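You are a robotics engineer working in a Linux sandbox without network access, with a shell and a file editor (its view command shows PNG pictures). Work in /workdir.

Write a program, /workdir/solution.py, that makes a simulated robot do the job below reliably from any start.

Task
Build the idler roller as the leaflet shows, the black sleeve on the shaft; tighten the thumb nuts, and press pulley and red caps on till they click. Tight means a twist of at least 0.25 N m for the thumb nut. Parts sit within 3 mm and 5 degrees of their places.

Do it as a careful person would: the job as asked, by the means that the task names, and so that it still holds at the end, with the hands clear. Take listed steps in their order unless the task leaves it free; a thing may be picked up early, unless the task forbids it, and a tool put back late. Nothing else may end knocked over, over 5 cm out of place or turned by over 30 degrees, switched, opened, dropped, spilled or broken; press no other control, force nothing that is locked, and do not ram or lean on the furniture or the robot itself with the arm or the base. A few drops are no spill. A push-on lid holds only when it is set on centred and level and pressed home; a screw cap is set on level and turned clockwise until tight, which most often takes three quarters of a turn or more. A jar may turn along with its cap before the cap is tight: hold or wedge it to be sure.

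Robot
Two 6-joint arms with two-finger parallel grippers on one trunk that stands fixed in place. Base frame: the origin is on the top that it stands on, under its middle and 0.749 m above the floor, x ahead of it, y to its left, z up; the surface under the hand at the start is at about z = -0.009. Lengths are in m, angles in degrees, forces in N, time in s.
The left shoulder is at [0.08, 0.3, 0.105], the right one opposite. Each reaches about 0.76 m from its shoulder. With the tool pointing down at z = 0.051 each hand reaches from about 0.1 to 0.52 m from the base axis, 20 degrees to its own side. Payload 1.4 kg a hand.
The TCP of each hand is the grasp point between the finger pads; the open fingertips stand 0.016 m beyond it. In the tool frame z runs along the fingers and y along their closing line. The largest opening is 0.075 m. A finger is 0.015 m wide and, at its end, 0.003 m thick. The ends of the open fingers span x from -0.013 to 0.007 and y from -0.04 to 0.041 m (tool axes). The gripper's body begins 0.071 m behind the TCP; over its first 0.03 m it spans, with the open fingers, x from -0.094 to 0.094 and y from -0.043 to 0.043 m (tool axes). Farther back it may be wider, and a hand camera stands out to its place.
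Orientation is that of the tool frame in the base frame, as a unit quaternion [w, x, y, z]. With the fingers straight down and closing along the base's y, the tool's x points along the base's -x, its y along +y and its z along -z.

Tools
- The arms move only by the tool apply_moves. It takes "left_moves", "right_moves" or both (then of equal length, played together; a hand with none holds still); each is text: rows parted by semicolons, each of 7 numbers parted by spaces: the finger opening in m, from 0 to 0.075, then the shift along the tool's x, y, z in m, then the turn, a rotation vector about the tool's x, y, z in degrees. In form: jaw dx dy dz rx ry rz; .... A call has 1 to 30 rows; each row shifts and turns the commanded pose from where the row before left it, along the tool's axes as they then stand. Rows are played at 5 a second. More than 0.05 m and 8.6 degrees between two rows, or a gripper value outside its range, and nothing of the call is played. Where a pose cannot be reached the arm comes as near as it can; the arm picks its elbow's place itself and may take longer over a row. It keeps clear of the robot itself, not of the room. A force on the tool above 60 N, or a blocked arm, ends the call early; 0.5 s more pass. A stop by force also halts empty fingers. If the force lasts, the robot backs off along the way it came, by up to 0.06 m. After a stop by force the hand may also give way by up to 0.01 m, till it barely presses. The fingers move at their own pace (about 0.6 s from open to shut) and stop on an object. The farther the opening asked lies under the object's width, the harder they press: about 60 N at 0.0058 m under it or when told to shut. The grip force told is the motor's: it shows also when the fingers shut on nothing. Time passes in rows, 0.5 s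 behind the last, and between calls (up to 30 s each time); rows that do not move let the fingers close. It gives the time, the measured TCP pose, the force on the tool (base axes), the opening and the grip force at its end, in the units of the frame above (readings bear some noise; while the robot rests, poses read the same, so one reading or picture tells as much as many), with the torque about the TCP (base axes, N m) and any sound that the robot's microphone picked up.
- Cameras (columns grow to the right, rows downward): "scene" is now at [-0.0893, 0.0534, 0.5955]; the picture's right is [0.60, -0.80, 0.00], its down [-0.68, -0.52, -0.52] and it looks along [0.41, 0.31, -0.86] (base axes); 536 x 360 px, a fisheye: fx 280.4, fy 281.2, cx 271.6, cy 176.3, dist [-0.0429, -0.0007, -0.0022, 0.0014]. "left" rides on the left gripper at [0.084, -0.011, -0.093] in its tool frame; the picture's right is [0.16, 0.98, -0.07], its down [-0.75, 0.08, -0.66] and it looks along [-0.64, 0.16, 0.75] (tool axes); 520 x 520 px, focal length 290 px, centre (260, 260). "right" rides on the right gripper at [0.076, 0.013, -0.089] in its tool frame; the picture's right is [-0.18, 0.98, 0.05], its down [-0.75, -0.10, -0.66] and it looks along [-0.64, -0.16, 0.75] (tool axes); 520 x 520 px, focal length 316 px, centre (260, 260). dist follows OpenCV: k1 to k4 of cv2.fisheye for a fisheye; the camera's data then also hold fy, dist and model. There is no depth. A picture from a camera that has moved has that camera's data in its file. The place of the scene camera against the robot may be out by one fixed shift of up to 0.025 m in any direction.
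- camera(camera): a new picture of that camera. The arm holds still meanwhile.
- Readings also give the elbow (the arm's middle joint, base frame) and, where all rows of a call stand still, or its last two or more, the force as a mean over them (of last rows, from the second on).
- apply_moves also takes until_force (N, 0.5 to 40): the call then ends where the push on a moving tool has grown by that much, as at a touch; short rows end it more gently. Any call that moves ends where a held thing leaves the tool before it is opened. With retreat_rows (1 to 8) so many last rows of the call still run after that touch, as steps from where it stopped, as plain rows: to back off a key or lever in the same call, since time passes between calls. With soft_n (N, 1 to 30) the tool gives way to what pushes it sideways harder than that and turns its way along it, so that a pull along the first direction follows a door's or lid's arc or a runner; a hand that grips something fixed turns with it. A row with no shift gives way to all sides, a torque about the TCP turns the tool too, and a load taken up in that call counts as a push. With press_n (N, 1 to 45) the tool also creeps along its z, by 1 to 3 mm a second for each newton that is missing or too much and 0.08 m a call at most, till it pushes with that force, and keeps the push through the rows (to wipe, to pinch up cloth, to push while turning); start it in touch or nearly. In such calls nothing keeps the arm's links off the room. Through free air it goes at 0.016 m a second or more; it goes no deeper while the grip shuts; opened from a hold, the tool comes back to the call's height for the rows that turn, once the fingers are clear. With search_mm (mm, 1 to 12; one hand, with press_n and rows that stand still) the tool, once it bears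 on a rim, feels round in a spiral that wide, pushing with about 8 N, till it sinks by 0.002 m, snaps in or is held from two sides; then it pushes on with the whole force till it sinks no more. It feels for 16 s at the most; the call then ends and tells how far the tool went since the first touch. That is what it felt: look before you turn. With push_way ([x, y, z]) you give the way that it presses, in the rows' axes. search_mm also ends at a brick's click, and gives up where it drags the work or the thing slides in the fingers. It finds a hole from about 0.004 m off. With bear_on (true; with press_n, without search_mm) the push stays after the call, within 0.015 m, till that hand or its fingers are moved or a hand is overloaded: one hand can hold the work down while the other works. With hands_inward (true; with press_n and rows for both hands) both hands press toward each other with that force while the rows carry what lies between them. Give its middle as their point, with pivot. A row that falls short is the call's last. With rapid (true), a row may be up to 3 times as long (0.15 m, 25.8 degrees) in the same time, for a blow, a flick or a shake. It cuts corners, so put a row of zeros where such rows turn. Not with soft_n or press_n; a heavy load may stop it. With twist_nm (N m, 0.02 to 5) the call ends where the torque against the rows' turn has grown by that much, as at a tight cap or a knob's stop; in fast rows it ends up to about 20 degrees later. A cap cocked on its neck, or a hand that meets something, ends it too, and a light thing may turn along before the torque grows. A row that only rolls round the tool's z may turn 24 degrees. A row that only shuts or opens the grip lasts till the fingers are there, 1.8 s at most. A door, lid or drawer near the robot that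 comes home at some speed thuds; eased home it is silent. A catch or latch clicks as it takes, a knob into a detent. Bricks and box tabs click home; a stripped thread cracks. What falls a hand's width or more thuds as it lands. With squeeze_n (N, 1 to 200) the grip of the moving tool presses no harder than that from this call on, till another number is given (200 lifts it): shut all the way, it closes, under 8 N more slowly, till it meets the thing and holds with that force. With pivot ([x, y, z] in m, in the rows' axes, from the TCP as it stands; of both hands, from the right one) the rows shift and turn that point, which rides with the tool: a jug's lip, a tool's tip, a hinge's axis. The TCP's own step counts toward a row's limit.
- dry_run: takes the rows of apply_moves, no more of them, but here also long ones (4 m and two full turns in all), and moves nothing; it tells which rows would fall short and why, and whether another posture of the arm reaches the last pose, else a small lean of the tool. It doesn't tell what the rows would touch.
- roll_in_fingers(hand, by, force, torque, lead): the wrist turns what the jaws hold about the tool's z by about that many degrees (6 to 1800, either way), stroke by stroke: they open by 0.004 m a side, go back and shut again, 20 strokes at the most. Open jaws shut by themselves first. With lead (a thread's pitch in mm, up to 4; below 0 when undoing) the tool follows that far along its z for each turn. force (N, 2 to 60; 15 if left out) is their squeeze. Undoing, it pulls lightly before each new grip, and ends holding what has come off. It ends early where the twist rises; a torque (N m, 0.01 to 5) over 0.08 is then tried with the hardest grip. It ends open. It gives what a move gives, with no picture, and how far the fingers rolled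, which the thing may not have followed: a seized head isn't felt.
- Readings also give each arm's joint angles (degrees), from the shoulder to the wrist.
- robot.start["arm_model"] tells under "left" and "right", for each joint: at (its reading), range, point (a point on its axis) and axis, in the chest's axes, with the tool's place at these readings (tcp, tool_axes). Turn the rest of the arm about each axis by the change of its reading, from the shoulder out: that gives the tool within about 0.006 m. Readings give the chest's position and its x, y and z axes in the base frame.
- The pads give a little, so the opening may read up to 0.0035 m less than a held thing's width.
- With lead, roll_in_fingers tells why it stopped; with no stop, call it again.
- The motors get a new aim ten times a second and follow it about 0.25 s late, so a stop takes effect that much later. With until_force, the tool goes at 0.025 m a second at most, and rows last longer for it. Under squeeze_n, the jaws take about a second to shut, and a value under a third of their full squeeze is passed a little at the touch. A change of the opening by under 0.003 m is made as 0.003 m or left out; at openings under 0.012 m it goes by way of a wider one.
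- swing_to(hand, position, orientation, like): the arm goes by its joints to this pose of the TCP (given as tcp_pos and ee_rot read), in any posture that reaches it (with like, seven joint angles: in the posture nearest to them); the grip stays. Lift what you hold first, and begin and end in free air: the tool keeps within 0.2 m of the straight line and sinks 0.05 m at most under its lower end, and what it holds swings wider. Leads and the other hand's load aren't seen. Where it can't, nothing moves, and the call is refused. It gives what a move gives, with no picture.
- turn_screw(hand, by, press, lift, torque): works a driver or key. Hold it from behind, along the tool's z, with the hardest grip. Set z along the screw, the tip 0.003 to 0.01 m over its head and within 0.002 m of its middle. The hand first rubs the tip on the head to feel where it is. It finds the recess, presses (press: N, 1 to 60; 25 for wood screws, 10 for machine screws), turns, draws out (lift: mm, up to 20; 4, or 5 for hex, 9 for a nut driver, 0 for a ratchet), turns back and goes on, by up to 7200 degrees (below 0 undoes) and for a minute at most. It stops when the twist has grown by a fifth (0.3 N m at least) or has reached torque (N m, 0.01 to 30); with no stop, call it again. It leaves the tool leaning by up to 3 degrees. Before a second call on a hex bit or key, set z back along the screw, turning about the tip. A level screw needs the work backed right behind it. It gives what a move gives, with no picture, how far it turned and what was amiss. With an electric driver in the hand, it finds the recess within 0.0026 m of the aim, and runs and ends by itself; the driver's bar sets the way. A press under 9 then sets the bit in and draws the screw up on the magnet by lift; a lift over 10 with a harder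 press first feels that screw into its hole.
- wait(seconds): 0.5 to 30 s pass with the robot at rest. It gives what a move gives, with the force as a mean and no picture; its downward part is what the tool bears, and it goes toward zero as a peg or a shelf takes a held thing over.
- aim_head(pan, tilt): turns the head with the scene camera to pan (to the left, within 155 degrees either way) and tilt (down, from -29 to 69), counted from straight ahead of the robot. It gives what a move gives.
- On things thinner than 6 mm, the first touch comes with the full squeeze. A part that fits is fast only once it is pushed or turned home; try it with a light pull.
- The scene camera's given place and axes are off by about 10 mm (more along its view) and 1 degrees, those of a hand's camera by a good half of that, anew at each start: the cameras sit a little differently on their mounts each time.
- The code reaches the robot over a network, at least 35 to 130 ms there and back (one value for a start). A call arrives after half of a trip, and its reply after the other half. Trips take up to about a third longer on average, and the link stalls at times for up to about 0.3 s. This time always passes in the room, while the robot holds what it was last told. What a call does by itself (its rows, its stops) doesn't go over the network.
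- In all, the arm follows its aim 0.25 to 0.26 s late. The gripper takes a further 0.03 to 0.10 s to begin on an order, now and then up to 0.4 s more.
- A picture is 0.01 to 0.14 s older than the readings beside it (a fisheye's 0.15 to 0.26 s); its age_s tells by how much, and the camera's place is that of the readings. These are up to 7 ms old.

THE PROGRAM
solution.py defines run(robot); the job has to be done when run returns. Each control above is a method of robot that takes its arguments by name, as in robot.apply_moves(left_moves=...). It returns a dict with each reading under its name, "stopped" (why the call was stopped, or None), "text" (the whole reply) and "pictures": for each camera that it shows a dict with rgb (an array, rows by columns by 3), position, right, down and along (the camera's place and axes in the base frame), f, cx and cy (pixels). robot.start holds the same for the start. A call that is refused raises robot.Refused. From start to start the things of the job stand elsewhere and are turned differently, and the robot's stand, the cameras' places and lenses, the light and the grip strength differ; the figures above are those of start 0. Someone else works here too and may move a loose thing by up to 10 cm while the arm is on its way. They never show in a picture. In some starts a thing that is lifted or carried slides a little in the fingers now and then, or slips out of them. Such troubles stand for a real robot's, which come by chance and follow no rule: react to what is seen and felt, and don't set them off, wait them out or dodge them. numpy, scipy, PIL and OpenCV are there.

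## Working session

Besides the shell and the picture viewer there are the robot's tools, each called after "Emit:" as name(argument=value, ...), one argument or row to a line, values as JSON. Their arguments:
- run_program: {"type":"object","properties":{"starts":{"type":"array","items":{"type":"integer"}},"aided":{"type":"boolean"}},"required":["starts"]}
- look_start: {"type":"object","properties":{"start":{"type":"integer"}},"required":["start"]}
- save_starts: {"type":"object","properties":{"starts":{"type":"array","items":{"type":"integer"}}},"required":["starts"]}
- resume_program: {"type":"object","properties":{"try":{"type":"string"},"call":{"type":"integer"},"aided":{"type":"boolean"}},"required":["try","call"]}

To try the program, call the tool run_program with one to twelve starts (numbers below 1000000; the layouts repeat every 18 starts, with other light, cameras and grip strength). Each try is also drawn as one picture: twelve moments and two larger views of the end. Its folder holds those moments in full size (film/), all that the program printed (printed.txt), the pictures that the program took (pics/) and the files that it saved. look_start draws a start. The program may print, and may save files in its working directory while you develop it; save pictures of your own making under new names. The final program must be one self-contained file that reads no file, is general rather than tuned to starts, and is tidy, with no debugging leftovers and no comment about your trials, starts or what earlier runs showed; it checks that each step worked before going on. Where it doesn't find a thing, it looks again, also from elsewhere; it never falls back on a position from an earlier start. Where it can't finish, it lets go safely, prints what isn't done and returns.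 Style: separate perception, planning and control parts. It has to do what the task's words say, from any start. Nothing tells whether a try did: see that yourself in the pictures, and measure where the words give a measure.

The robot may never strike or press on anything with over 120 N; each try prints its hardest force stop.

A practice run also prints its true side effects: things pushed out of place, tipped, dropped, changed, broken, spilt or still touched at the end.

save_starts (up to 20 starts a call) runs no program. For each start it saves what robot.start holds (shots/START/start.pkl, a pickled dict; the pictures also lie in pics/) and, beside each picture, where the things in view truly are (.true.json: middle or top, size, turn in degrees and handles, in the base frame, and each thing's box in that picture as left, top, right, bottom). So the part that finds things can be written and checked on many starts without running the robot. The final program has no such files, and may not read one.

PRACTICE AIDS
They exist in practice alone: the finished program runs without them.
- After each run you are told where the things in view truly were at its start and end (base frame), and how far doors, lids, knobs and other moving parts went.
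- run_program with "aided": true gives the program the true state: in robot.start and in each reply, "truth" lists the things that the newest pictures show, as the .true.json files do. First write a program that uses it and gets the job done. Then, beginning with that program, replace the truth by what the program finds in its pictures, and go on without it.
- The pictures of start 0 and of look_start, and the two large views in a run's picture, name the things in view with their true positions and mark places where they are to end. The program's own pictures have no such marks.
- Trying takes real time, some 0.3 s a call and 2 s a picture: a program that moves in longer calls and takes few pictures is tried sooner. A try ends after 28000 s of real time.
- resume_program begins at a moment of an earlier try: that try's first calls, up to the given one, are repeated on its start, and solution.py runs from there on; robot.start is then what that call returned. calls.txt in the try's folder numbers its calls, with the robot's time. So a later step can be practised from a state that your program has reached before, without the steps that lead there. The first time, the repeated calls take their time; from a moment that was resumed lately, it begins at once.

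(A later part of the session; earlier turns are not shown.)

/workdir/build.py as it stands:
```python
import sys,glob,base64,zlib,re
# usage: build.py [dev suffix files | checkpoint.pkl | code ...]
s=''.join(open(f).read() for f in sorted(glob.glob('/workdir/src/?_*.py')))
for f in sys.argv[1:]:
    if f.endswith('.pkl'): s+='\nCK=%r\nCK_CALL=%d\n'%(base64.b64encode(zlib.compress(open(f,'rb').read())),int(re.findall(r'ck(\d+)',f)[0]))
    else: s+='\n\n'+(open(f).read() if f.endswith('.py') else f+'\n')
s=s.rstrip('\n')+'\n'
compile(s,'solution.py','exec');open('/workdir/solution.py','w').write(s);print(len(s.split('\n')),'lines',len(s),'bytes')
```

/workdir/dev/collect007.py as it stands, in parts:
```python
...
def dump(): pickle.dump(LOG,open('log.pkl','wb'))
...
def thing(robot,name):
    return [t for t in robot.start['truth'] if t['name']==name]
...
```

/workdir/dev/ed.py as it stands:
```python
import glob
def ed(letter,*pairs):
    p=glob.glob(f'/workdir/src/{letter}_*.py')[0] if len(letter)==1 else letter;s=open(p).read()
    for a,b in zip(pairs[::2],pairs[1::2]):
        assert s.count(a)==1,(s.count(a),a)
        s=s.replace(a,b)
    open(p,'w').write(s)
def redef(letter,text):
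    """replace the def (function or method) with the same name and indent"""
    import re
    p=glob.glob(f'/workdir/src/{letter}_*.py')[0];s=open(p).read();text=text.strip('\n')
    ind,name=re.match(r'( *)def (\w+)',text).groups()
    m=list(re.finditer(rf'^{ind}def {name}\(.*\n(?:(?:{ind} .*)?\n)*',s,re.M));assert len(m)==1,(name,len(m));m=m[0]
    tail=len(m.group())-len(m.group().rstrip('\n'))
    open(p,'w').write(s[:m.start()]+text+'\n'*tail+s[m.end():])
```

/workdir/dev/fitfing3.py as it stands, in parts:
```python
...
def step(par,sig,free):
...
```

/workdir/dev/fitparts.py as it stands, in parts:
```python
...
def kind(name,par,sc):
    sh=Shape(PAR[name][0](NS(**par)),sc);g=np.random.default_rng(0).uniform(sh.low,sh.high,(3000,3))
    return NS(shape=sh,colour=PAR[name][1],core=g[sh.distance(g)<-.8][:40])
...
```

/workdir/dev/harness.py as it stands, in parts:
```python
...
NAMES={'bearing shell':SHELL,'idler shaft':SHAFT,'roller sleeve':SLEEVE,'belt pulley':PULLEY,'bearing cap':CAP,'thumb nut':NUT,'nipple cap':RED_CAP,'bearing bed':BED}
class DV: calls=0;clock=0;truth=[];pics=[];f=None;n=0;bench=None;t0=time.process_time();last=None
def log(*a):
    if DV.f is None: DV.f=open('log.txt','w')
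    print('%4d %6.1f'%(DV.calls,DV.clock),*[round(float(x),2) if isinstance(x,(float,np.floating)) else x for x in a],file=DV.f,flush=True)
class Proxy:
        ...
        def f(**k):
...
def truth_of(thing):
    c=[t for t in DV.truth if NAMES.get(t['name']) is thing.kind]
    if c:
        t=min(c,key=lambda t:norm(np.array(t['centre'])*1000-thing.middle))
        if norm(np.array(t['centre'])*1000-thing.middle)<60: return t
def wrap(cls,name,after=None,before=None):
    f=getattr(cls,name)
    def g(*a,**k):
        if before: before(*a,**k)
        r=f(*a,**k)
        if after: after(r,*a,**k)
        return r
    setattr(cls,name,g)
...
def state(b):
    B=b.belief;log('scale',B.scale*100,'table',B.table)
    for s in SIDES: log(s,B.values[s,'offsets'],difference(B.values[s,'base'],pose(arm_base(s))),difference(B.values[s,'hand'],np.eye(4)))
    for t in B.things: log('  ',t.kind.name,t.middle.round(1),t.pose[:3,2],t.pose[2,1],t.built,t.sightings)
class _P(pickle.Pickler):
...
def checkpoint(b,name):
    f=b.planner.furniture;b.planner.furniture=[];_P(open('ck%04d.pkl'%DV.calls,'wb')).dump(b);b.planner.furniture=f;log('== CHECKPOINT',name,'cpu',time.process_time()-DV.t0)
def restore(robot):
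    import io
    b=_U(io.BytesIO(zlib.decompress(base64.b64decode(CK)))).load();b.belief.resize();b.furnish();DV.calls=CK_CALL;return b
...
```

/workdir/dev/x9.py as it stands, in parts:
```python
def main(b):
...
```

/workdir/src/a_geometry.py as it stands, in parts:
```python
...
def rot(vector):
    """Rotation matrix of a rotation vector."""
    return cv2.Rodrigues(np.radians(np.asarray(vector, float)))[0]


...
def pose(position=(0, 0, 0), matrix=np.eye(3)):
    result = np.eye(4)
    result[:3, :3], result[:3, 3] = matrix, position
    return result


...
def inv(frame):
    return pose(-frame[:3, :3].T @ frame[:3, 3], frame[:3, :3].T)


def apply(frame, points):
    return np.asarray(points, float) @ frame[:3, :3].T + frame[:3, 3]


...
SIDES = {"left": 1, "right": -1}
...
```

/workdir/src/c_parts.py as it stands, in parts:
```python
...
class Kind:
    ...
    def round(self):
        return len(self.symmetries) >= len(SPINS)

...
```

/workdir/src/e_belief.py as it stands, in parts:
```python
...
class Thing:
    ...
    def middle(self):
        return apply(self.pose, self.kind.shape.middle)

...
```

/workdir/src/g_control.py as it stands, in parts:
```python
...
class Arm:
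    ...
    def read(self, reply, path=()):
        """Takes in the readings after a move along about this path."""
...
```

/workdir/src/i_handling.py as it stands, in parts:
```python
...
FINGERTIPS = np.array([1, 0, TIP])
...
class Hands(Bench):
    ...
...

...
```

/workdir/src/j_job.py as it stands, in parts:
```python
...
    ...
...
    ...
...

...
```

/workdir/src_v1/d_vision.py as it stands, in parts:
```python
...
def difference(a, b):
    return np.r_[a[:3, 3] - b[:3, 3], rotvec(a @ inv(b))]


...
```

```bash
        self.belief.mount(thing, inv(self.bed.pose) @ thing.pose if seen else place)
        return bool(seen)

    def confirm(self, arm, thing, place, most_shift=2.2, most_tilt=5.0):
        """Checks that a thing which was let go sits at its place; if not, it counts as loose again."""
        seen = None
        for yaw in (None, 30, -30):
            picture = None
            if yaw:
                picture, arm = self.picture_of(thing.middle, 190, yaw)
            self.belief.mount(thing, place)
            if arm and self.measure(arm, thing, 2, 6, picture):
                seen, (shift, tilt) = thing.place, gap(thing.place, place)
                if shift < most_shift and tilt < most_tilt:
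                    return self.belief.mount(thing, place)
        self.belief.tie(thing, place if seen is None else seen, spread(1.5, 5))
        if seen is None:
            self.forget(thing)
        raise Trouble(f"the {thing.kind.name} does not sit at its place")

    def grip(self, arm, thing, grasp, width):
        """Shuts the fingers; returns the thing's pose in the tool frame."""
        arm.set_jaws(0, squeeze_n=200)
        if not -4.5 < arm.width - width < 2:
            raise Trouble(f"the fingers missed the {thing.kind.name}")
        return pose((inv(arm.tool) @ thing.pose @ grasp)[:3, 3] * [1, 0, 1]) @ inv(grasp)

    def take(self, arm, thing, grasp, width):
        """Picks the thing up with the tool at this pose in the thing's frame."""
        def above(height):
            return shifted(thing.pose @ grasp, Z * height)

        heights = apply(thing.pose, thing.kind.shape.points)[:, 2] - apply(above(0), FINGERTIPS)[2]
        clear, last_bit = heights.max() + 5, 2.0 * (heights.min() > -1)
        self.travel(arm, above(LOOK_HEIGHT), min(WIDE_OPEN, width + 30))
        self.belief.shake(thing, 2, 3)
        self.see(arm, thing)
        arm.opening = width + GAP_TO_TAKE
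        arm.glide(above(clear))
        self.see(arm, thing)
        arm.settle(above(clear), (3, 2, 4, 3, 3, 3))
        arm.glide(above(last_bit))
        self.see(arm, thing)
        for height in (last_bit, last_bit + 1.5):
            if arm.settle(above(height), (1.3, 1.5, 1.3, 2, 2, 2), tries=4):
                break
        if gap(arm.tool, above(height))[0] > 4:
            raise Trouble(f"the fingers do not get round the {thing.kind.name}")
        if height:
            arm.sink(arm.tool[2, 3] - above(-last_bit)[2, 3])
        arm.held[thing] = Fit(self.grip(arm, thing, grasp, width), spread((1, 0.4, 0.8), (1.5, 2, 1.5)))
        self.origins[thing] = thing.pose
        self.lift(arm, 25)
        self.see(arm, thing)

    def lift(self, arm, height):
        """Raises the hand straight up, or by the shoulder where that is out of reach."""
        goal = shifted(arm.tool, Z * height)
        if joint_margin(self.belief.rough_joints(arm.side, goal)) > 0:
            arm.glide(goal)
        else:
            arm.sink(-height)

    def bring(self, arm, thing, errand):
        """Carries a held thing to an errand's first station; returns the turn of it that suits the hand best."""
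        grasp = inv(arm.held[thing].pose)
        _, spin = self.planner.reach(arm.side, thing, errand, grasp, arm.width + GAP_TO_LEAVE)
        if spin is None:
            raise Trouble(f"the {thing.kind.name} sits badly in the fingers")
        self.travel(arm, errand.stations[0] @ spin @ grasp)
        return spin

    def fetch(self, kind, places, sides=tuple(SIDES), wish=Errand.wish):
        """Gets a part into a hand that can hold it at all these places on the bed, and to the first of them.

        Returns the arm, the thing and the places, turned as the hand has the thing.
        """
        for _ in range(MOST_STOPOVERS + 2):
            self.survey([kind])
            things = self.belief.loose([kind])
            if not things:
                raise Trouble(f"no {kind.name} is to be seen")
            errand = Errand([self.bed.pose @ place for place in places], sides, wish)
            in_the_way = [thing for thing in things if gap(thing.pose, errand.stations[-1])[0] < 30]
            leg = self.planner.first_leg(in_the_way or things, errand)
            arm = self.arms[leg.side]
            self.take(arm, leg.thing, leg.grasp, leg.width)
            if not leg.stopover:
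                return arm, leg.thing, places @ self.bring(arm, leg.thing, errand)
            self.set_down(arm, leg.thing, leg.stopover.stations[-1] @ self.bring(arm, leg.thing, leg.stopover))
        raise Trouble(f"the {kind.name} does not come to lie as needed")

    def set_down(self, arm, thing, frame):
        """Lays a held thing down from a little above this pose."""
        self.look(arm, thing)
        arm.glide(shifted(frame, Z * 4) @ inv(arm.held[thing].pose))
        arm.settle(shifted(frame, Z * 3), (2, 2, 2, 3, 3, 3), arm.held[thing].pose, tries=3)
        arm.sink((arm.tool @ arm.held[thing].pose)[2, 3] - frame[2, 3] + 3)
        self.release(arm, GAP_TO_TAKE)
        self.lay(thing)
        self.lift(arm, LOOK_HEIGHT)
        self.see(arm, thing)

    def release(self, arm, gap_wanted=GAP_TO_LEAVE):
        self.link.relax(arm)
        for thing, grip in arm.held.items():
            self.belief.put(thing, arm.tool @ grip.pose)
            self.belief.constrain({**self.belief.hand_slopes(arm.side, arm.joints, thing.pose), thing: np.eye(6)},
                                  np.zeros(6), spread(2, 4))
        arm.held = {}
        arm.set_jaws(arm.width + gap_wanted + 1)

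    def place_of(self, arm, carried):
        """Where on the bed a pose that the hand carries is."""
        return inv(self.bed.pose) @ arm.tool @ carried

    def align(self, arm, thing, place, tolerances, at=np.eye(4)):
        """Brings the held thing to a place on the bed, as closely as the camera confirms.

        The tolerances hold at a pose in the held thing's frame.
        """
        for leeway in (1.2, 1.2, 1.2, 1.4, 1.6, 2, 3):
            self.see(arm, self.bed, thing)
            goal, carried = self.bed.pose @ place @ at, arm.held[thing].pose @ at
            if norm(arm.misfit(goal, tolerances, carried)[0]) < leeway:
                return
            arm.settle(goal, tolerances, carried, tries=6)
        raise Trouble(f"the {thing.kind.name} cannot be lined up")

    def hover(self, arm, thing, place, height, tolerances):
        """Lines the held thing up at the pose from which it sinks by this height to a place."""
        self.belief.shake(self.bed, 1, 0.5)
        self.see(arm, self.bed, thing)
        above = inv(self.bed.pose) @ arm.raised(self.bed.pose @ place, height)
        arm.glide(self.bed.pose @ shifted(above, Z * 2) @ inv(arm.held[thing].pose))
        self.align(arm, thing, above, tolerances)

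    def lower(self, arm, carried, place, enough, offsets):
        """Whether a carried pose gets down to within enough of a place; where it lands short, it feels for the way in."""
        def height():
            return self.place_of(arm, carried)[2, 3] - place[2, 3]

        arm.sink(height() + 2.5)
        push = Push(arm, (arm.tool @ carried)[:3, 3], -Z)
        return self.link.wriggle([push], 3, offsets, lambda: height() < enough)

    def touch(self, arm, thing, point, way, opening, doubt, others=None):
        """Puts the fingertips just before a point of a built-in thing; returns their pose in the tool frame."""
        tool = self.planner.pushing(arm.side, apply(thing.pose, point), way, opening, others)
        if tool is None:
            raise Trouble(f"the {arm.side} hand cannot get at the {thing.kind.name}")
        tips = inv(tool) @ pose(apply(thing.pose, point) - way * GAP_TO_PUSH, self.bed.pose[:3, :3])
        tool = inv(thing.pose) @ tool
        self.travel(arm, shifted(thing.pose @ tool, Z * 5 - 20 * way), opening, alone=False)
        for shift in (-8 * way, 0):
            self.measure(arm, thing, doubt, 0.05)
            arm.glide(shifted(thing.pose @ tool, shift))
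        if not self.measure(arm, thing, np.minimum(doubt, 2), 0.05):
            raise Trouble(f"the {thing.kind.name} is not seen at its place")
        arm.settle(shifted(thing.pose @ tool @ tips, way * 2), (1.3, 1.2, 1.2, 2, 2, 2), tips)
        return tips

    def free_hands(self):
        """Gets both hands clear of the work; what one still holds goes back to where it was taken."""
        for arm in self.arms.values():
            for thing, grip in arm.held.items():
                thing.pose = arm.tool @ grip.pose
            arm.set_jaws(arm.opening)
            if arm.held and arm.width < 3:
                self.forget(arm.held.popitem()[0])
            if not arm.held and arm.width > arm.opening + 3:
                self.release(arm)
            if arm.tool[2, 3] < self.belief.table + 100:
                self.lift(arm, self.belief.table + 110 - arm.tool[2, 3])
        for arm in self.arms.values():
            for thing, grip in list(arm.held.items()):
                try:
                    self.travel(arm, shifted(self.origins[thing], Z * 25) @ inv(grip.pose))
                finally:
                    self.set_down(arm, thing, self.origins[thing])


E
cat > src/j_job.py <<'E'
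# ======================================================================================
# The job: the steps of the leaflet
# ======================================================================================

ENDS = {"right": 1, "left": -1}
HOLLOW_UP, HOLLOW_DOWN = np.array([-Y, -Z, X]).T, np.array([Y, Z, X]).T
SHAFT_BACK, SHAFT_FORWARD, MOUTH_X = -11.0, 5.5, 77.0   # along the bed
SHELLS_END = PEDESTAL_X + SHELL_HALF
SHAFT_LIFT = 10.0                                       # degrees, for the sleeve to pass over the shell
NUT_TRAVEL, PITCH, NUT_OPENING = 8.5, 0.95, 38.0
TIGHT = 0.4                                             # N m, with a margin for the wrist's friction
RED_CAP_Z = 54.3
ATTEMPTS = 6


class Job(Hands):
    """Builds the roller step by step. A step that fails is begun again from how things are then."""

    def __init__(self, robot):
        super().__init__(robot)
        self.clicks_before = {}     # thing to be pressed on -> clicks heard before it was set on

    def steps(self):
        yield "finding the bed and the parts", self.prepare
        for name, end in ENDS.items():
            yield f"the {name} lower shell", functools.partial(self.lay_lower_shell, end)
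        yield "the shaft", self.lay_shaft
        yield "the sleeve", self.slide_on_sleeve
        yield "setting on the pulley", self.set_on_pulley
        yield "pressing the pulley home", self.press_pulley
        for name, end in ENDS.items():
            yield f"the {name} upper shell", functools.partial(self.lay_upper_shell, end)
        for name, end in ENDS.items():
            yield f"the {name} bearing cap", functools.partial(self.set_on_cap, end)
        for (name, end), (row, across) in itertools.product(ENDS.items(), (("far", 1), ("near", -1))):
            yield f"the {row} {name} thumb nut", functools.partial(self.screw_on_nut, end, across)
        for name, end in ENDS.items():
            yield f"setting on the {name} red cap", functools.partial(self.set_on_red_cap, end)
            yield f"pressing the {name} red cap home", functools.partial(self.press_red_cap, end)

    def persist(self, name, step):
        """Whether a step gets done in a few attempts."""
        for attempt in range(ATTEMPTS):
            try:
                if attempt:
                    self.free_hands()
                if attempt and step != self.prepare:
                    self.check_bed()
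                step()
                return True
            except Trouble as trouble:
                print(f"Trouble with {name}: {trouble}.")
        return False

    def stand_clear(self):
        self.free_hands()
        for arm in self.arms.values():
            self.park(arm)

    def place(self, x, y, z, matrix=np.eye(3)):
        return pose(np.array([x, y, z]) * self.belief.scale, matrix)

    def on_axis(self, x, lift=0.0):
        """A place on the shaft's axis, with its right end lifted by some degrees."""
        place = self.place(x, 0, AXIS_Z - 0.3) @ ALONG_X
        return turned(place, Y * -lift, self.place(-SHELLS_END, 0, AXIS_Z)[:3, 3])

    def along(self, place):
        return place[0, 3] / self.belief.scale

    def sitting(self, kind, place):
        """The built-in thing of a kind at about this place, if there is one."""
        return next((thing for thing in self.belief.all(kind) if thing.place is not None and gap(thing.place, place)[0] < 25), None)

    def leave(self, arm, thing, place, **limits):
        self.release(arm)
        self.lift(arm, 35)
        self.confirm(arm, thing, place, **limits)

    def lay_lower_shell(self, end):
        seat = self.place(end * PEDESTAL_X, 0, AXIS_Z, HOLLOW_UP)
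        arm, shell, (*_, seat) = self.fetch(SHELL, way_in(seat, Z * 30))
        self.hover(arm, shell, shifted(seat, Z * 7), 5, (1.3, 1.5, 0.6, 2, 2, 2))
        if not self.lower(arm, arm.held[shell].pose, seat, 2.5, self.to_and_fro()):
            raise Trouble("the shell does not go into its seat")
        self.leave(arm, shell, seat, most_tilt=15)

    def to_and_fro(self):
        return [self.bed.pose[:3, 0] * offset for offset in (1, -1, 1.5, -1.5, 2, -2, 2.5, -2.5, 3, -3)]

    def lay_shaft(self):
        arm, shaft, (*_, seat) = self.fetch(SHAFT, way_in(self.on_axis(SHAFT_BACK), Z * 45))
        self.hover(arm, shaft, shifted(seat, Z * 4), 8, (1, 1, 1.5, 1, 1, 10))
        arm.glide(self.bed.pose @ shifted(seat, Z * 2) @ inv(arm.held[shaft].pose), 5)
        self.lower(arm, arm.held[shaft].pose, seat, 3, [])
        self.leave(arm, shaft, seat, most_shift=6, most_tilt=2)

    def camera_outward(self, tools):
        """Rates hand poses by whether the camera looks over the held part at the bed."""
        return np.where(tools[:, :3, 0] @ self.bed.pose[:3, 0] > 0, 0, np.inf)

    def behind_head(self, shaft, others=None):
        """Puts the left fingertips behind the shaft's head; returns their pose in the tool frame."""
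        head = Z * -SHAFT_HALF * self.belief.scale
        return self.touch(self.arms["left"], shaft, head, self.bed.pose[:3, 0], 0, (0.1, 0.1, 6), others)

    def advance_shaft(self, shaft, tips):
        """Pushes the shaft forward with the left fingertips."""
        left = self.arms["left"]
        start, goal = self.along(self.place_of(left, tips)), SHAFT_FORWARD - SHAFT_HALF
        for x in np.linspace(start, goal, 2 + int(abs(goal - start) / 7))[1:]:
            left.settle(self.bed.pose @ self.place(x, 0, AXIS_Z), (1, 2, 2, 4, 4, 4), tips, tries=3)
        self.belief.mount(shaft, self.on_axis(SHAFT_FORWARD))

    def thread(self, kind, half, later, wish):
        """Holds a part's bore before the end of the shaft, and pushes the shaft into it from behind.

        Returns the part, its pose in the right tool, the later places and the left fingertips' pose in their tool.
        """
        left, right, shaft = self.arms["left"], self.arms["right"], self.belief.all(SHAFT)[0]
        outside = self.on_axis(SHAFT_FORWARD + SHAFT_HALF + half + 5)
        places = [shifted(self.on_axis(MOUTH_X + half), Z * 45), shifted(outside, Z * 35), outside, self.on_axis(MOUTH_X + half)]
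        _, thing, (_, over, outside, ready, *later) = self.fetch(kind, places + later, ("right",), wish)
        mouth = pose(Z * -half * self.belief.scale * np.sign(ready[0, 2]))
        self.belief.mount(shaft, self.on_axis(self.along(shaft.place)))
        self.measure(right, shaft, (0.1, 0.1, 6), 0.05)
        for place in (over, shifted(outside, Z * 3)):
            self.see(right, self.bed, thing)
            right.glide(self.bed.pose @ place @ inv(right.held[thing].pose))
        if self.along(shaft.place) + SHAFT_HALF > MOUTH_X - 2:
            self.align(right, thing, shifted(outside, Z * 5), (1, 1, 2, 3, 3, 10), mouth)
            for place in line(shifted(outside, Z * 5), shifted(ready, Z * 5 - X * 4), 6):
                right.settle(self.bed.pose @ place @ mouth, (1.5, 1.5, 1, 3, 3, 10), right.held[thing].pose @ mouth, tries=3)
            self.belief.mount(shaft, self.on_axis(SHAFT_BACK))
        right.glide(self.bed.pose @ shifted(ready, X * 2) @ inv(right.held[thing].pose), 5)
        others = [self.belief.joints("right", self.bed.pose @ place @ inv(right.held[thing].pose)) for place in (ready, *later)]
        tips = self.behind_head(shaft, others)
        self.align(right, thing, ready, (0.6, 0.6, 1.5, 2, 2, 8), mouth)
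        self.advance_shaft(shaft, tips)
        carried, way = right.held[thing].pose, self.bed.pose[:3, 0]

        def entered():
            return self.along(self.place_of(left, tips)) + 2 * SHAFT_HALF - self.along(self.place_of(right, carried @ mouth)) > 6

        pushes = [Push(right, (right.tool @ carried @ mouth)[:3, 3], -way), Push(left, (left.tool @ tips)[:3, 3], way)]
        if not self.link.wriggle(pushes, 4, spiral(way), entered):
            self.link.relax(left, right)
            right.glide(shifted(right.tool, way * 15), 4)
            raise Trouble(f"the {kind.name} does not go onto the shaft")
        self.link.relax(left, right)
        right.held = {}
        self.belief.mount(thing, self.place_of(right, carried))
        return thing, carried, later, tips

    def slide_on_sleeve(self):
        """Threads the sleeve on, lifts the shaft's end by it and slides it over the right shell to the middle."""
        left, right = self.arms["left"], self.arms["right"]
        start = MOUTH_X + SLEEVE_HALF - 2
        later = [self.on_axis(start, SHAFT_LIFT), self.on_axis(PEDESTAL_X, SHAFT_LIFT), self.on_axis(0, SHAFT_LIFT), self.on_axis(0)]

        def wish(tools):
            return self.camera_outward(tools) + 10 * (tools[:, :3, 2] @ self.bed.pose[:3, 0])**2

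        sleeve, carried, (*_, seat), tips = self.thread(SLEEVE, SLEEVE_HALF, later, wish)
        spin = inv(self.on_axis(0)) @ seat

        def go(x, lift):
            tool = self.bed.pose @ self.on_axis(x, lift) @ spin @ inv(carried)
            right.nudge(self.belief.joints("right", tool) - right.joints, free=lift == SHAFT_LIFT)

        right.set_jaws(0, squeeze_n=8)
        go(start, 0)
        right.bias = right.bias + right.lead_for(Z * 1.5)
        for lift in np.linspace(0, SHAFT_LIFT, 5)[1:]:
            go(start, lift)
        for x in np.linspace(start, 15, 11)[1:]:
            go(x, SHAFT_LIFT)
        left.glide(shifted(left.tool, self.bed.pose[:3, 0] * (SHAFT_BACK - SHAFT_FORWARD)))
        for x, lift in ((6, SHAFT_LIFT), (-1, SHAFT_LIFT), (-1, 6), (-1, 3.5)):
            go(x, lift)
        right.bias = np.zeros(6)
        self.lower(right, carried, seat, 3, self.to_and_fro())
        self.belief.mount(self.belief.all(SHAFT)[0], self.on_axis(SHAFT_BACK))
        left.glide(shifted(left.tool, Z * 10 - self.bed.pose[:3, 0] * 15))
        self.leave(right, sleeve, seat, most_shift=3.5, most_tilt=3)

    def set_on_pulley(self):
        left, right, clicks = self.arms["left"], self.arms["right"], self.link.clicks
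        pulley, carried, (seat,), tips = self.thread(PULLEY, PULLEY_HALF, [self.on_axis(MOUTH_X + PULLEY_HALF)], self.camera_outward)
        self.clicks_before[pulley], way = clicks, self.bed.pose[:3, 0]
        pushes = [Push(right, (right.tool @ carried)[:3, 3], -way), Push(left, (left.tool @ tips)[:3, 3], way)]
        short = self.place_of(right, carried)[0, 3] - seat[0, 3]
        self.link.ramp({right: pushes[0].aim(6, shift=-way * short), left: pushes[1].aim(6)}, rows=8)
        self.link.relax(left, right)
        self.leave(right, pulley, seat, most_shift=6, most_tilt=8)

    def press_pulley(self):
        """Presses the pulley on with the right fingertips, against the left ones behind the shaft's head."""
        left, right, way = self.arms["left"], self.arms["right"], self.bed.pose[:3, 0]
        shaft, pulley = self.belief.all(SHAFT)[0], self.belief.all(PULLEY)[0]
        self.belief.mount(pulley, self.on_axis(self.along(pulley.place)))
        left_tips = self.behind_head(shaft)
        self.advance_shaft(shaft, left_tips)
        right_tips = self.touch(right, pulley, np.array([0, 2, PULLEY_HALF * self.belief.scale]), -way, 20, (0.1, 0.1, 4))
        if self.link.clicks == self.clicks_before[pulley]:
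            self.link.press([Push(right, (right.tool @ right_tips)[:3, 3], unit(-way - Z * 0.1)),
                             Push(left, (left.tool @ left_tips)[:3, 3], unit(way - Z * 0.1))], travel=5)
        right.glide(shifted(right.tool, way * 15 + Z * 10))
        self.measure(left, shaft, (0.1, 0.1, 2), 0.05)
        self.advance_shaft(shaft, left_tips)
        left.glide(shifted(left.tool, -way * 15 + Z * 10))
        if self.link.clicks == self.clicks_before[pulley]:
            raise Trouble("the pulley did not click")
        self.belief.mount(pulley, self.on_axis(SHAFT_HALF))

    def lay_upper_shell(self, end):
        def crosswise(tools):
            return np.where(abs(tools[:, :3, 1] @ self.bed.pose[:3, 0]) < 0.5, 0, np.inf)

        seat = self.place(end * PEDESTAL_X, 0, AXIS_Z, HOLLOW_DOWN)
        arm, shell, (*_, seat) = self.fetch(SHELL, way_in(seat, Z * 35), wish=crosswise)
        self.hover(arm, shell, shifted(seat, Z * 6), 6, (1, 1.5, 0.5, 1.5, 2, 2))
        if not self.lower(arm, arm.held[shell].pose, seat, 1, self.to_and_fro()):
            raise Trouble("the shell does not go down on the shaft")
        self.leave(arm, shell, seat)

    def set_on_cap(self, end):
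        seat = self.place(end * PEDESTAL_X, 0, AXIS_Z)
        studs = (STUD_TOP - AXIS_Z) * self.belief.scale
        arm, cap, (*_, seat) = self.fetch(CAP, way_in(seat, Z * 45))
        self.hover(arm, cap, shifted(seat, Z * (studs - 1)), 5, (0.5, 0.5, 1.5, 2, 2, 0.8))
        carried = arm.held[cap].pose
        if not self.lower(arm, carried, shifted(seat, Z * (studs - 6)), 3, spiral(Z)):
            raise Trouble("the cap does not go onto the studs")
        arm.glide(self.bed.pose @ shifted(seat, Z * 5) @ inv(carried), 4)
        if not self.lower(arm, carried, seat, 2, self.to_and_fro()):
            raise Trouble("the cap does not go down on the shell")
        self.leave(arm, cap, seat)

    def screw_on_nut(self, end, across):
        """Sets a nut on its stud and turns it down, stroke by stroke, till it is tight."""
        def upright(tools):
            return np.where(tools[:, 2, 2] < -0.992, 0, np.inf)

        seat = self.place(end * PEDESTAL_X, across * STUD_Y, AXIS_Z + EAR)
        start = shifted(seat, Z * NUT_TRAVEL * self.belief.scale)
        grasp, width = NUT.grasps[TILTS.index(0)], NUT.widths[0]
        strokes = {arm: self.planner.stroke(arm.side, way_in(self.bed.pose @ seat, Z * 15), grasp)
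                   for arm in self.nearest_arms(apply(self.bed.pose, seat[:3, 3]))}
        arm = max(strokes, key=lambda arm: min(len(strokes[arm]), 26))
        turns, nut, carried = strokes[arm], self.sitting(NUT, seat), None
        if len(turns) < 4:
            raise Trouble("no hand can turn a nut there")
        if nut:
            self.travel(arm, self.bed.pose @ shifted(start, Z * 25) @ turns[len(turns) // 2] @ grasp, NUT_OPENING)
            self.measure(arm, nut, (0.2, 0.2, 3), 0.3)
            arm.glide(self.bed.pose @ start @ turns[len(turns) // 2] @ grasp)
        else:
            _, nut, (*_, start) = self.fetch(NUT, way_in(start, Z * 25), (arm.side,), upright)
            self.hover(arm, nut, shifted(start, Z * 4), 3.5, (0.5, 0.5, 1.2, 1.5, 1.5, 30))
            if not self.lower(arm, arm.held[nut].pose, start, 1.5, spiral(Z)):
                raise Trouble("the nut does not go onto its stud")
            carried = arm.held.pop(nut).pose
            self.belief.mount(nut, start)

        def spun(some_turns, rise, hold):
            frame = self.bed.pose @ shifted(seat, Z * (nut.place[2, 3] - seat[2, 3] + rise))
            return [self.belief.joints(arm.side, frame @ each @ hold) for each in some_turns]

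        def reached():
            return int(np.argmin([gap(arm.tool, self.bed.pose @ seat @ each @ grasp)[1] for each in turns]))

        stiff = 0
        for _ in range(int(np.ceil((NUT_TRAVEL + 4) / PITCH * 45 / (len(turns) - 1)))):
            if carried is not None:
                near_seat = nut.place[2, 3] - seat[2, 3] < 2
                stiff = stiff + 1 if self.twist(arm, spun(turns[reached():], -2, inv(carried)), 8 * near_seat) else 0
                self.link.relax(arm)
                arm.set_jaws(NUT_OPENING)
                arm.renew_aim()
            if stiff >= 2:
                break
            arm.follow(spun(turns[reached()::-1], 2, grasp))
            self.belief.mount(nut, shifted(seat, Z * (nut.place[2, 3] - seat[2, 3])) @ turns[0])
            if not (self.measure(arm, nut, (0.2, 0.2, 1), 0.3) or self.measure(arm, nut, (0.4, 0.4, 3), 1)):
                raise Trouble("the nut is not seen on its stud")
            arm.settle(nut.pose @ grasp, (1.2, 1.5, 1.5, 2, 2, 10))
            carried = self.grip(arm, nut, grasp, width)
        arm.set_jaws(NUT_OPENING)
        self.lift(arm, 30)
        if nut.place[2, 3] - seat[2, 3] > 2:
            raise Trouble("the nut does not run down to the cap")
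        self.belief.mount(nut, seat)

    def twist(self, arm, path, weight):
        """Turns the hand along a path, bearing down so that the bed stays put; returns whether the nut got stiff."""
        lead = arm.lead_for(-Z * weight)
        aims = np.array(arm.aims_along(path)) + lead
        for part in np.array_split(np.arange(len(path)), 1 + len(path) // 16):
            try:
                arm.play(aims[part], np.array(path)[part], rest=0, twist_nm=TIGHT)
            except Trouble as stop:
                if "torque grew" not in str(stop):
                    raise
                return True
            if arm.moment[2] > TIGHT:
                return True
        return False

    def set_on_red_cap(self, end):
        seat = self.place(end * PEDESTAL_X, 0, RED_CAP_Z)
        cap = self.sitting(CAP, seat)
        arm, red_cap, (*_, seat) = self.fetch(RED_CAP, way_in(seat, Z * 30))
        self.clicks_before[red_cap] = self.link.clicks
        self.measure(arm, cap, (0.5, 0.5, 0.1), (0.1, 0.1, 1))
        seat = shifted(seat, (cap.place[:3, 3] - seat[:3, 3]) * [1, 1, 0])
        self.hover(arm, red_cap, shifted(seat, Z * 5.5), 3.5, (0.5, 0.5, 1.2, 2, 2, 30))
        if not self.lower(arm, arm.held[red_cap].pose, seat, 2.5, spiral(Z)):
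            raise Trouble("the red cap does not go onto its nipple")
        self.leave(arm, red_cap, shifted(seat, Z), most_shift=3, most_tilt=12)

    def press_red_cap(self, end):
        red_cap = self.sitting(RED_CAP, self.place(end * PEDESTAL_X, 0, RED_CAP_Z))
        if self.link.clicks == self.clicks_before[red_cap]:
            arm = self.nearest_arms(red_cap.middle)[0]
            self.park(self.arms[OPPOSITE[arm.side]])
            tips = self.touch(arm, red_cap, Z * RED_HEIGHT * self.belief.scale, -Z, 0, 0.5)
            self.link.press([Push(arm, (arm.tool @ tips)[:3, 3], -Z)], travel=3)
            self.lift(arm, 30)
        if self.link.clicks == self.clicks_before[red_cap]:
            raise Trouble("the red cap did not click")


def run(robot):
    job = Job(robot)
    to_do = list(job.steps())
    while to_do and job.persist(*to_do[0]):
        to_do.pop(0)
    job.persist("standing clear", job.stand_clear)
    print("Not done: " + ", ".join(name for name, _ in to_do) + "." if to_do else "The idler roller is built.")
E
python build.py
```

```text
2522 lines 125194 bytes
```

```bash
cd /workdir && cat > /tmp/e2.py <<'E'
exec(open('/workdir/dev/ed.py').read())
s=open('/workdir/dev/harness.py').read()
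s=s[:s.index('def run(robot):')].replace(",t.pose[2,1],t.built,t.sightings)",",t.pose[2,1],t.place is not None)")
s+='''def bedrel(t):
    u=[x for x in DV.truth if x['name']=='bearing bed']
    if u: DV.bedt=u[0]
    u=getattr(DV,'bedt',None)
    if u: return (rot(Z*-(u['yaw']%180-180))@(np.array(t['centre'])-[*u['centre'][:2],u['foot_top_z'][0]])*1000).round(1)
def tr(b,thing):
    t=truth_of(thing)
    if t: log('  TRUTH',thing.kind.name,bedrel(t),t['yaw'],t['tilt'],'belief',apply(inv(b.bed.pose),thing.middle).round(1))
def onbed():
    return ' '.join('%s%s/%s'%(t['name'].split()[-1][:3],bedrel(t),t['tilt']) for t in DV.truth if t['name'] in NAMES and t['name']!='bearing bed' and bedrel(t) is not None and abs(bedrel(t)[0])<110 and abs(bedrel(t)[1])<50)
class Stop(Exception): pass
_print=print
def print(*a,**k):
    if 'file' in k: return _print(*a,**k)
    log('PRINT',*a)
    if 'Trouble' in a[0]: log('   at',' < '.join('%s:%d'%(f.name,f.lineno) for f in traceback.extract_tb(__import__('sys').exc_info()[2])[::-1] if f.name!='g'))
_persist=Job.persist
def persist(b,name,step):
    names=[n for n,_ in b.steps()];i=names.index(name) if name in names else 99
    if i<getattr(b,'dev_done',0): return True
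    if i>=globals().get('STOP',999): raise Stop
    log('== STEP',i,name);r=_persist(b,name,step);log('== RESULT',i,r,onbed(),'bed',getattr(DV,'bedt',{}).get('centre'),getattr(DV,'bedt',{}).get('yaw'))
    if i==0: state(b)
    if r and i<99: b.dev_done=i+1;checkpoint(b,name)
    if not r and globals().get('QUIT'): raise Stop
    return r
Job.persist=persist
_run=run;_Job=Job
def run(robot):
    global Job
    DV.robot=robot=Proxy(robot);b=None
    try:
        b=DV.bench=restore(robot) if 'CK' in globals() else Job(robot)
        def once(robot):
            global Job
            Job=_Job;return b
        if 'main' in globals(): main(b)
        Job=once;_run(robot)
    except Stop: pass
    except Exception: log('CRASH',traceback.format_exc()[-1500:]);_print(traceback.format_exc()[-80:])
    log('END cpu',time.process_time()-DV.t0);pickle.dump(DV.pics,open('pics.pkl','wb'))
def _n0(s,step,**k): DV.nj=s.joints;DV.na=s.aim-s.motors
def verbose(): wrap(Arm,'nudge',lambda r,s,step,**k:log('      nudge',step.round(2),'got',(s.joints-DV.nj).round(2),'lead',DV.na.round(1),(s.aim-s.motors).round(1)),_n0)
def forces(): return [np.round(DV.last[s+'_force']) for s in SIDES]
wrap(Planner,'first_leg',lambda r,s,things,e:log(' LEG',r.thing.kind.name,r.thing.middle.round(),r.side,[i for i,g in enumerate(r.thing.kind.grasps) if np.allclose(g,r.grasp)],r.stopover and r.stopover.stations[-1][:3,3].round()))
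wrap(Hands,'grip',lambda r,s,arm,thing,grasp,width:log('  grip',arm.width,width,difference(r,inv(grasp)).round(1)))
wrap(Hands,'align',lambda r,s,arm,thing,*a:tr(s,thing))
wrap(Hands,'measure',lambda r,s,arm,thing,*a:(log('  measure',r,thing.kind.name,thing.place[:3,3].round(1)),tr(s,thing)))
wrap(Hands,'lower',lambda r,s,arm,carried,place,*a:log('  lower',r,difference(s.place_of(arm,carried),place).round(1)))
wrap(Link,'ramp',lambda r,s,aims,**k:log('    ramp',*[(a.side[0],apply(inv(a.belief.bed.pose)@a.tool,FINGERTIPS).round(1).tolist()) for a in aims],*forces()))
wrap(Job,'twist',lambda r,s,arm,path,w:log('  twist',r,len(path),w,arm.moment,arm.width))
'''
open('/workdir/dev/harness.py','w').write(s)
E
python /tmp/e2.py && python build.py dev/harness.py "ATTEMPTS=2;QUIT=1" && cat > dev/sum.sh <<'E'
# sum.sh runprefix : steps and troubles
for d in /workdir/runs/$1*; do echo "--- $(basename $d)"; grep -a "PRINT\|   at \|LEG\|CRASH\|Error\|END\|>>\|REFUSED" $d/log.txt | sed 's/  */ /g; s/\[ /[/g; s/\. / /g; s/\.\]/]/g; s/^ *\([0-9]*\) [0-9.]* /\1 /' | cut -c1-${W:-200}; done
E
```

```text
2647 lines 132932 bytes
```

Emit:
run_program(
  starts=[8,1,11,16],
  aided=true,
)

```text
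start 8: the program ran to its end; ended at 269 s after 183 calls; force stops 0; side effects: none; picture: runs/040_start8/film.png
truly, at the start (base frame, m): bearing bed middle [0.3, 0.084, 0.025], turned -90.0 degrees; bearing shell middle [0.231, 0.367, 0.007], turned -153.0 degrees; bearing shell middle [0.259, 0.305, 0.007], turned -6.0 degrees; idler shaft middle [0.393, 0.401, 0.015], turned 5.0 degrees; roller sleeve middle [0.322, 0.443, 0.019], turned -175.0 degrees; bearing cap middle [0.39, -0.19, 0.012], turned 44.0 degrees; bearing cap middle [0.377, -0.274, 0.012], turned -126.0 degrees; belt pulley middle [0.329, 0.336, 0.019], turned 5.0 degrees; nipple cap middle [0.352, -0.316, 0.006], turned -104.0 degrees; thumb nut middle [0.328, -0.148, 0.01], turned 164.0 degrees; thumb nut middle [0.296, -0.209, 0.01], turned 166.0 degrees; nipple cap middle [0.378, -0.336, 0.006], turned 92.0 degrees; thumb nut middle [0.281, -0.265, 0.01], turned -167.0 degrees; thumb nut middle [0.264, -0.339, 0.01], turned -18.0 degrees; idler cap tray middle [0.338, -0.268, 0.003], turned -106.0 degrees; idler shaft tray middle [0.311, 0.393, 0.008], turned -85.0 degrees
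truly, at the end (base frame, m): bearing bed middle [0.3, 0.084, 0.025], turned -90.0 degrees; bearing shell middle [0.3, 0.029, 0.023], turned 90.0 degrees; bearing shell middle [0.3, 0.139, 0.024], turned 89.0 degrees; bearing shell middle [0.231, 0.368, 0.007], turned -153.0 degrees; bearing shell middle [0.258, 0.307, 0.007], turned -6.0 degrees; idler shaft middle [0.3, 0.093, 0.034], turned -81.0 degrees; roller sleeve middle [0.323, 0.443, 0.019], turned -176.0 degrees; bearing cap middle [0.39, -0.19, 0.012], turned 44.0 degrees; bearing cap middle [0.377, -0.274, 0.012], turned -126.0 degrees; belt pulley middle [0.328, 0.336, 0.019], turned 4.0 degrees; thumb nut middle [0.328, -0.148, 0.01], turned 164.0 degrees; thumb nut middle [0.296, -0.209, 0.01], turned 166.0 degrees; thumb nut middle [0.281, -0.265, 0.01], turned -167.0 degrees; thumb nut middle [0.264, -0.339, 0.01], turned -18.0 degrees; idler roller leaflet middle [0.58, 0.078, 0.129], turned -92.0 degrees; idler cap tray middle [0.338, -0.268, 0.003], turned -106.0 degrees

start 1: the program ran to its end; ended at 294 s after 187 calls; force stops 0; side effects: none; picture: runs/040_start1/film.png
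truly, at the start (base frame, m): bearing bed middle [0.316, 0.326, 0.021], turned 106.0 degrees; bearing shell middle [0.116, 0.632, 0.002], turned 108.0 degrees; bearing shell middle [0.134, 0.576, 0.002], turned 108.0 degrees; bearing shell middle [0.134, 0.529, 0.002], turned -150.0 degrees; bearing shell middle [0.181, 0.473, 0.002], turned -113.0 degrees; idler shaft middle [0.292, 0.597, 0.01], turned 18.0 degrees; roller sleeve middle [0.21, 0.623, 0.015], turned 18.0 degrees; bearing cap middle [0.345, 0.04, 0.007], turned -100.0 degrees; bearing cap middle [0.377, -0.06, 0.007], turned 120.0 degrees; belt pulley middle [0.243, 0.517, 0.015], turned 18.0 degrees; thumb nut middle [0.261, 0.014, 0.005], turned 112.0 degrees; thumb nut middle [0.284, -0.032, 0.005], turned -132.0 degrees; thumb nut middle [0.292, -0.098, 0.005], turned -164.0 degrees; thumb nut middle [0.296, -0.142, 0.005], turned -115.0 degrees; idler roller leaflet middle [0.558, 0.267, 0.123], turned -81.0 degrees; idler cap tray middle [0.33, -0.065, -0.002], turned -76.0 degrees
truly, at the end (base frame, m): bearing bed middle [0.316, 0.326, 0.021], turned 106.0 degrees; bearing shell middle [0.332, 0.271, 0.019], turned 106.0 degrees; bearing shell middle [0.3, 0.38, 0.019], turned 106.0 degrees; bearing shell middle [0.133, 0.529, 0.002], turned -150.0 degrees; bearing shell middle [0.18, 0.472, 0.002], turned -113.0 degrees; idler shaft middle [0.314, 0.335, 0.026], turned -163.0 degrees; roller sleeve middle [0.171, -0.017, 0.003], turned 16.0 degrees; bearing cap middle [0.345, 0.04, 0.007], turned -100.0 degrees; bearing cap middle [0.377, -0.06, 0.007], turned 120.0 degrees; belt pulley middle [0.242, 0.517, 0.015], turned 18.0 degrees; nipple cap middle [0.376, -0.14, 0.001],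 turned 142.0 degrees; thumb nut middle [0.261, 0.014, 0.005], turned 112.0 degrees; thumb nut middle [0.284, -0.032, 0.005], turned -132.0 degrees; nipple cap middle [0.419, -0.095, 0.001], turned -92.0 degrees; thumb nut middle [0.292, -0.098, 0.005], turned -164.0 degrees; idler shaft tray middle [0.211, 0.571, 0.003], turned -72.0 degrees

start 11: the program ran to its end; ended at 658 s after 411 calls; force stops 0; side effects: the hand isn't clear of idler top0; picture: runs/040_start11/film.png
truly, at the start (base frame, m): bearing bed middle [0.368, -0.191, 0.022], turned 105.0 degrees; bearing shell middle [0.245, 0.204, 0.004], turned 93.0 degrees; bearing shell middle [0.248, 0.148, 0.004], turned 93.0 degrees; bearing shell middle [0.23, 0.098, 0.004], turned 165.0 degrees; bearing shell middle [0.27, 0.039, 0.004], turned -131.0 degrees; idler shaft middle [0.4, 0.13, 0.011], turned 3.0 degrees; roller sleeve middle [0.331, 0.173, 0.016], turned 3.0 degrees; bearing cap middle [0.398, -0.428, 0.009], turned -141.0 degrees; bearing cap middle [0.357, -0.486, 0.009], turned -72.0 degrees; belt pulley middle [0.336, 0.068, 0.016], turned 3.0 degrees; nipple cap middle [0.352, -0.543, 0.003], turned 15.0 degrees; thumb nut middle [0.292, -0.431, 0.006], turned -119.0 degrees; thumb nut middle [0.274, -0.467, 0.006], turned 35.0 degrees; nipple cap middle [0.39, -0.573, 0.003], turned -32.0 degrees; thumb nut middle [0.286, -0.508, 0.006], turned 105.0 degrees; thumb nut middle [0.288, -0.554, 0.006], turned -41.0 degrees
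truly, at the end (base frame, m): bearing bed middle [0.365, -0.185, 0.022], turned 104.0 degrees; bearing shell middle [0.357, -0.132, 0.022], turned -76.0 degrees; bearing shell middle [0.379, -0.238, 0.02], turned -76.0 degrees; bearing shell middle [0.231, 0.098, 0.004], turned 165.0 degrees; bearing shell middle [0.271, 0.039, 0.004], turned -131.0 degrees; idler shaft middle [0.364, -0.182, 0.027], turned -166.0 degrees; roller sleeve middle [0.366, -0.187, 0.026], turned -166.0 degrees; bearing cap middle [0.398, -0.428, 0.009], turned -141.0 degrees; bearing cap middle [0.357, -0.486, 0.009], turned -72.0 degrees; belt pulley middle [0.392, -0.261, 0.022], turned 178.0 degrees; nipple cap middle [0.352, -0.543, 0.003], turned 15.0 degrees; thumb nut middle [0.292, -0.431, 0.006], turned -119.0 degrees; thumb nut middle [0.274, -0.467, 0.006], turned 35.0 degrees; nipple cap middle [0.39, -0.573, 0.003], turned -32.0 degrees; thumb nut middle [0.286, -0.508, 0.006], turned 105.0 degrees; thumb nut middle [0.288, -0.554, 0.006], turned -41.0 degrees

start 16: the program ran to its end; ended at 214 s after 135 calls; force stops 0; side effects: idler shell2 is still touched; picture: runs/040_start16/film.png
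truly, at the start (base frame, m): bearing bed middle [0.384, 0.113, 0.026], turned -148.0 degrees; bearing shell middle [0.596, 0.433, 0.007], turned 47.0 degrees; bearing shell middle [0.556, 0.391, 0.007], turned 47.0 degrees; bearing shell middle [0.519, 0.324, 0.007], turned 110.0 degrees; bearing shell middle [0.465, 0.307, 0.007], turned -31.0 degrees; idler shaft middle [0.651, 0.265, 0.015], turned -43.0 degrees; roller sleeve middle [0.633, 0.347, 0.02], turned -43.0 degrees; bearing cap middle [0.248, -0.085, 0.012], turned 68.0 degrees; bearing cap middle [0.22, -0.14, 0.012], turned -128.0 degrees; belt pulley middle [0.558, 0.269, 0.02], turned -43.0 degrees; thumb nut middle [0.193, -0.029, 0.01], turned 19.0 degrees; thumb nut middle [0.169, -0.056, 0.01], turned 64.0 degrees; thumb nut middle [0.124, -0.105, 0.01], turned -65.0 degrees; thumb nut middle [0.079, -0.165, 0.01], turned -35.0 degrees; idler shaft tray middle [0.589, 0.321, 0.008], turned -133.0 degrees; idler cap tray middle [0.185, -0.119, 0.003], turned -129.0 degrees
truly, at the end (base frame, m): bearing bed middle [0.384, 0.113, 0.026], turned -148.0 degrees; bearing shell middle [0.345, 0.077, 0.037], turned 31.0 degrees; bearing shell middle [0.465, 0.307, 0.007], turned -31.0 degrees; bearing cap middle [0.248, -0.085, 0.012], turned 68.0 degrees; bearing cap middle [0.22, -0.14, 0.012], turned -128.0 degrees; thumb nut middle [0.193, -0.029, 0.01], turned 19.0 degrees; thumb nut middle [0.169, -0.056, 0.01], turned 64.0 degrees; thumb nut middle [0.124, -0.105, 0.01], turned -65.0 degrees; thumb nut middle [0.079, -0.165, 0.01], turned -35.0 degrees; idler cap tray middle [0.185, -0.119, 0.003], turned -129.0 degrees; idler roller leaflet middle [0.559, -0.088, 0.129], turned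 -136.0 degrees; idler shaft tray middle [0.589, 0.321, 0.008], turned -133.0 degrees
```

```bash
cd /workdir && sh dev/sum.sh 04
```

```text
--- 040_start1
65 LEG shell [107 629 5] left [9] None
90 LEG shell [126 574 4] left [9] None
118 LEG shaft [284 602 11] left [16] None
146 LEG sleeve [202 621 17] left [5] [120 -30 5]
170 LEG sleeve [114 -32 5] right [1] None
184 PRINT Trouble with the sleeve: the sleeve sits badly in the fingers.
184 at bring:2068 < fetch:2088 < thread:2304 < slide_on_sleeve:2345 < persist:2230
187 >> apply_moves {} stopped in row 7 (right hand): the held thing left the tool; the commanded pose is now the measured one
187 PRINT Trouble with the sleeve: stopped in row 7 (right hand): the held thing left the tool; the commanded pose is now the measured one.
187 at call:1700 < play:1710 < play:1596 < follow:1599 < glide:1603 < lift:2059 < free_hands:2173 < persist:2227
187 END cpu 25.0
--- 040_start11
77 LEG shell [241 146 7] right [13] None
102 LEG shell [238 202 8] left [9] [120 -30 10]
124 LEG shell [119 -31 3] right [13] None
154 LEG shaft [392 130 16] right [15] None
187 LEG sleeve [324 173 19] right [4] None
283 LEG pulley [329 67 19] right [28] None
369 PRINT Trouble with pressing the pulley home: the pulley did not click.
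369 at press_pulley:2394 < persist:2230
411 PRINT Trouble with pressing the pulley home: the pulley did not click.
411 at press_pulley:2394 < persist:2230
411 END cpu 39.36
--- 040_start16
61 LEG shell [509 313 10] left [9] None
95 PRINT Trouble with the right lower shell: the shell does not go into its seat.
95 at lay_lower_shell:2266 < persist:2230
108 LEG shell [510 312 10] left [9] None
135 PRINT Trouble with the right lower shell: the shell does not go into its seat.
135 at lay_lower_shell:2266 < persist:2230
135 END cpu 15.12
--- 040_start8
61 LEG shell [251 470 8] left [9] None
88 LEG shell [255 414 8] left [9] None
111 LEG shaft [408 395 16] left [5] None
148 PRINT Trouble with the shaft: the shaft does not sit at its place.
148 at confirm:2018 < leave:2259 < lay_shaft:2277 < persist:2230
152 LEG shaft [309 95 30] left [5] None
183 PRINT Trouble with the shaft: the shaft does not sit at its place.
183 at confirm:2018 < leave:2259 < lay_shaft:2277 < persist:2230
183 END cpu 18.43
```

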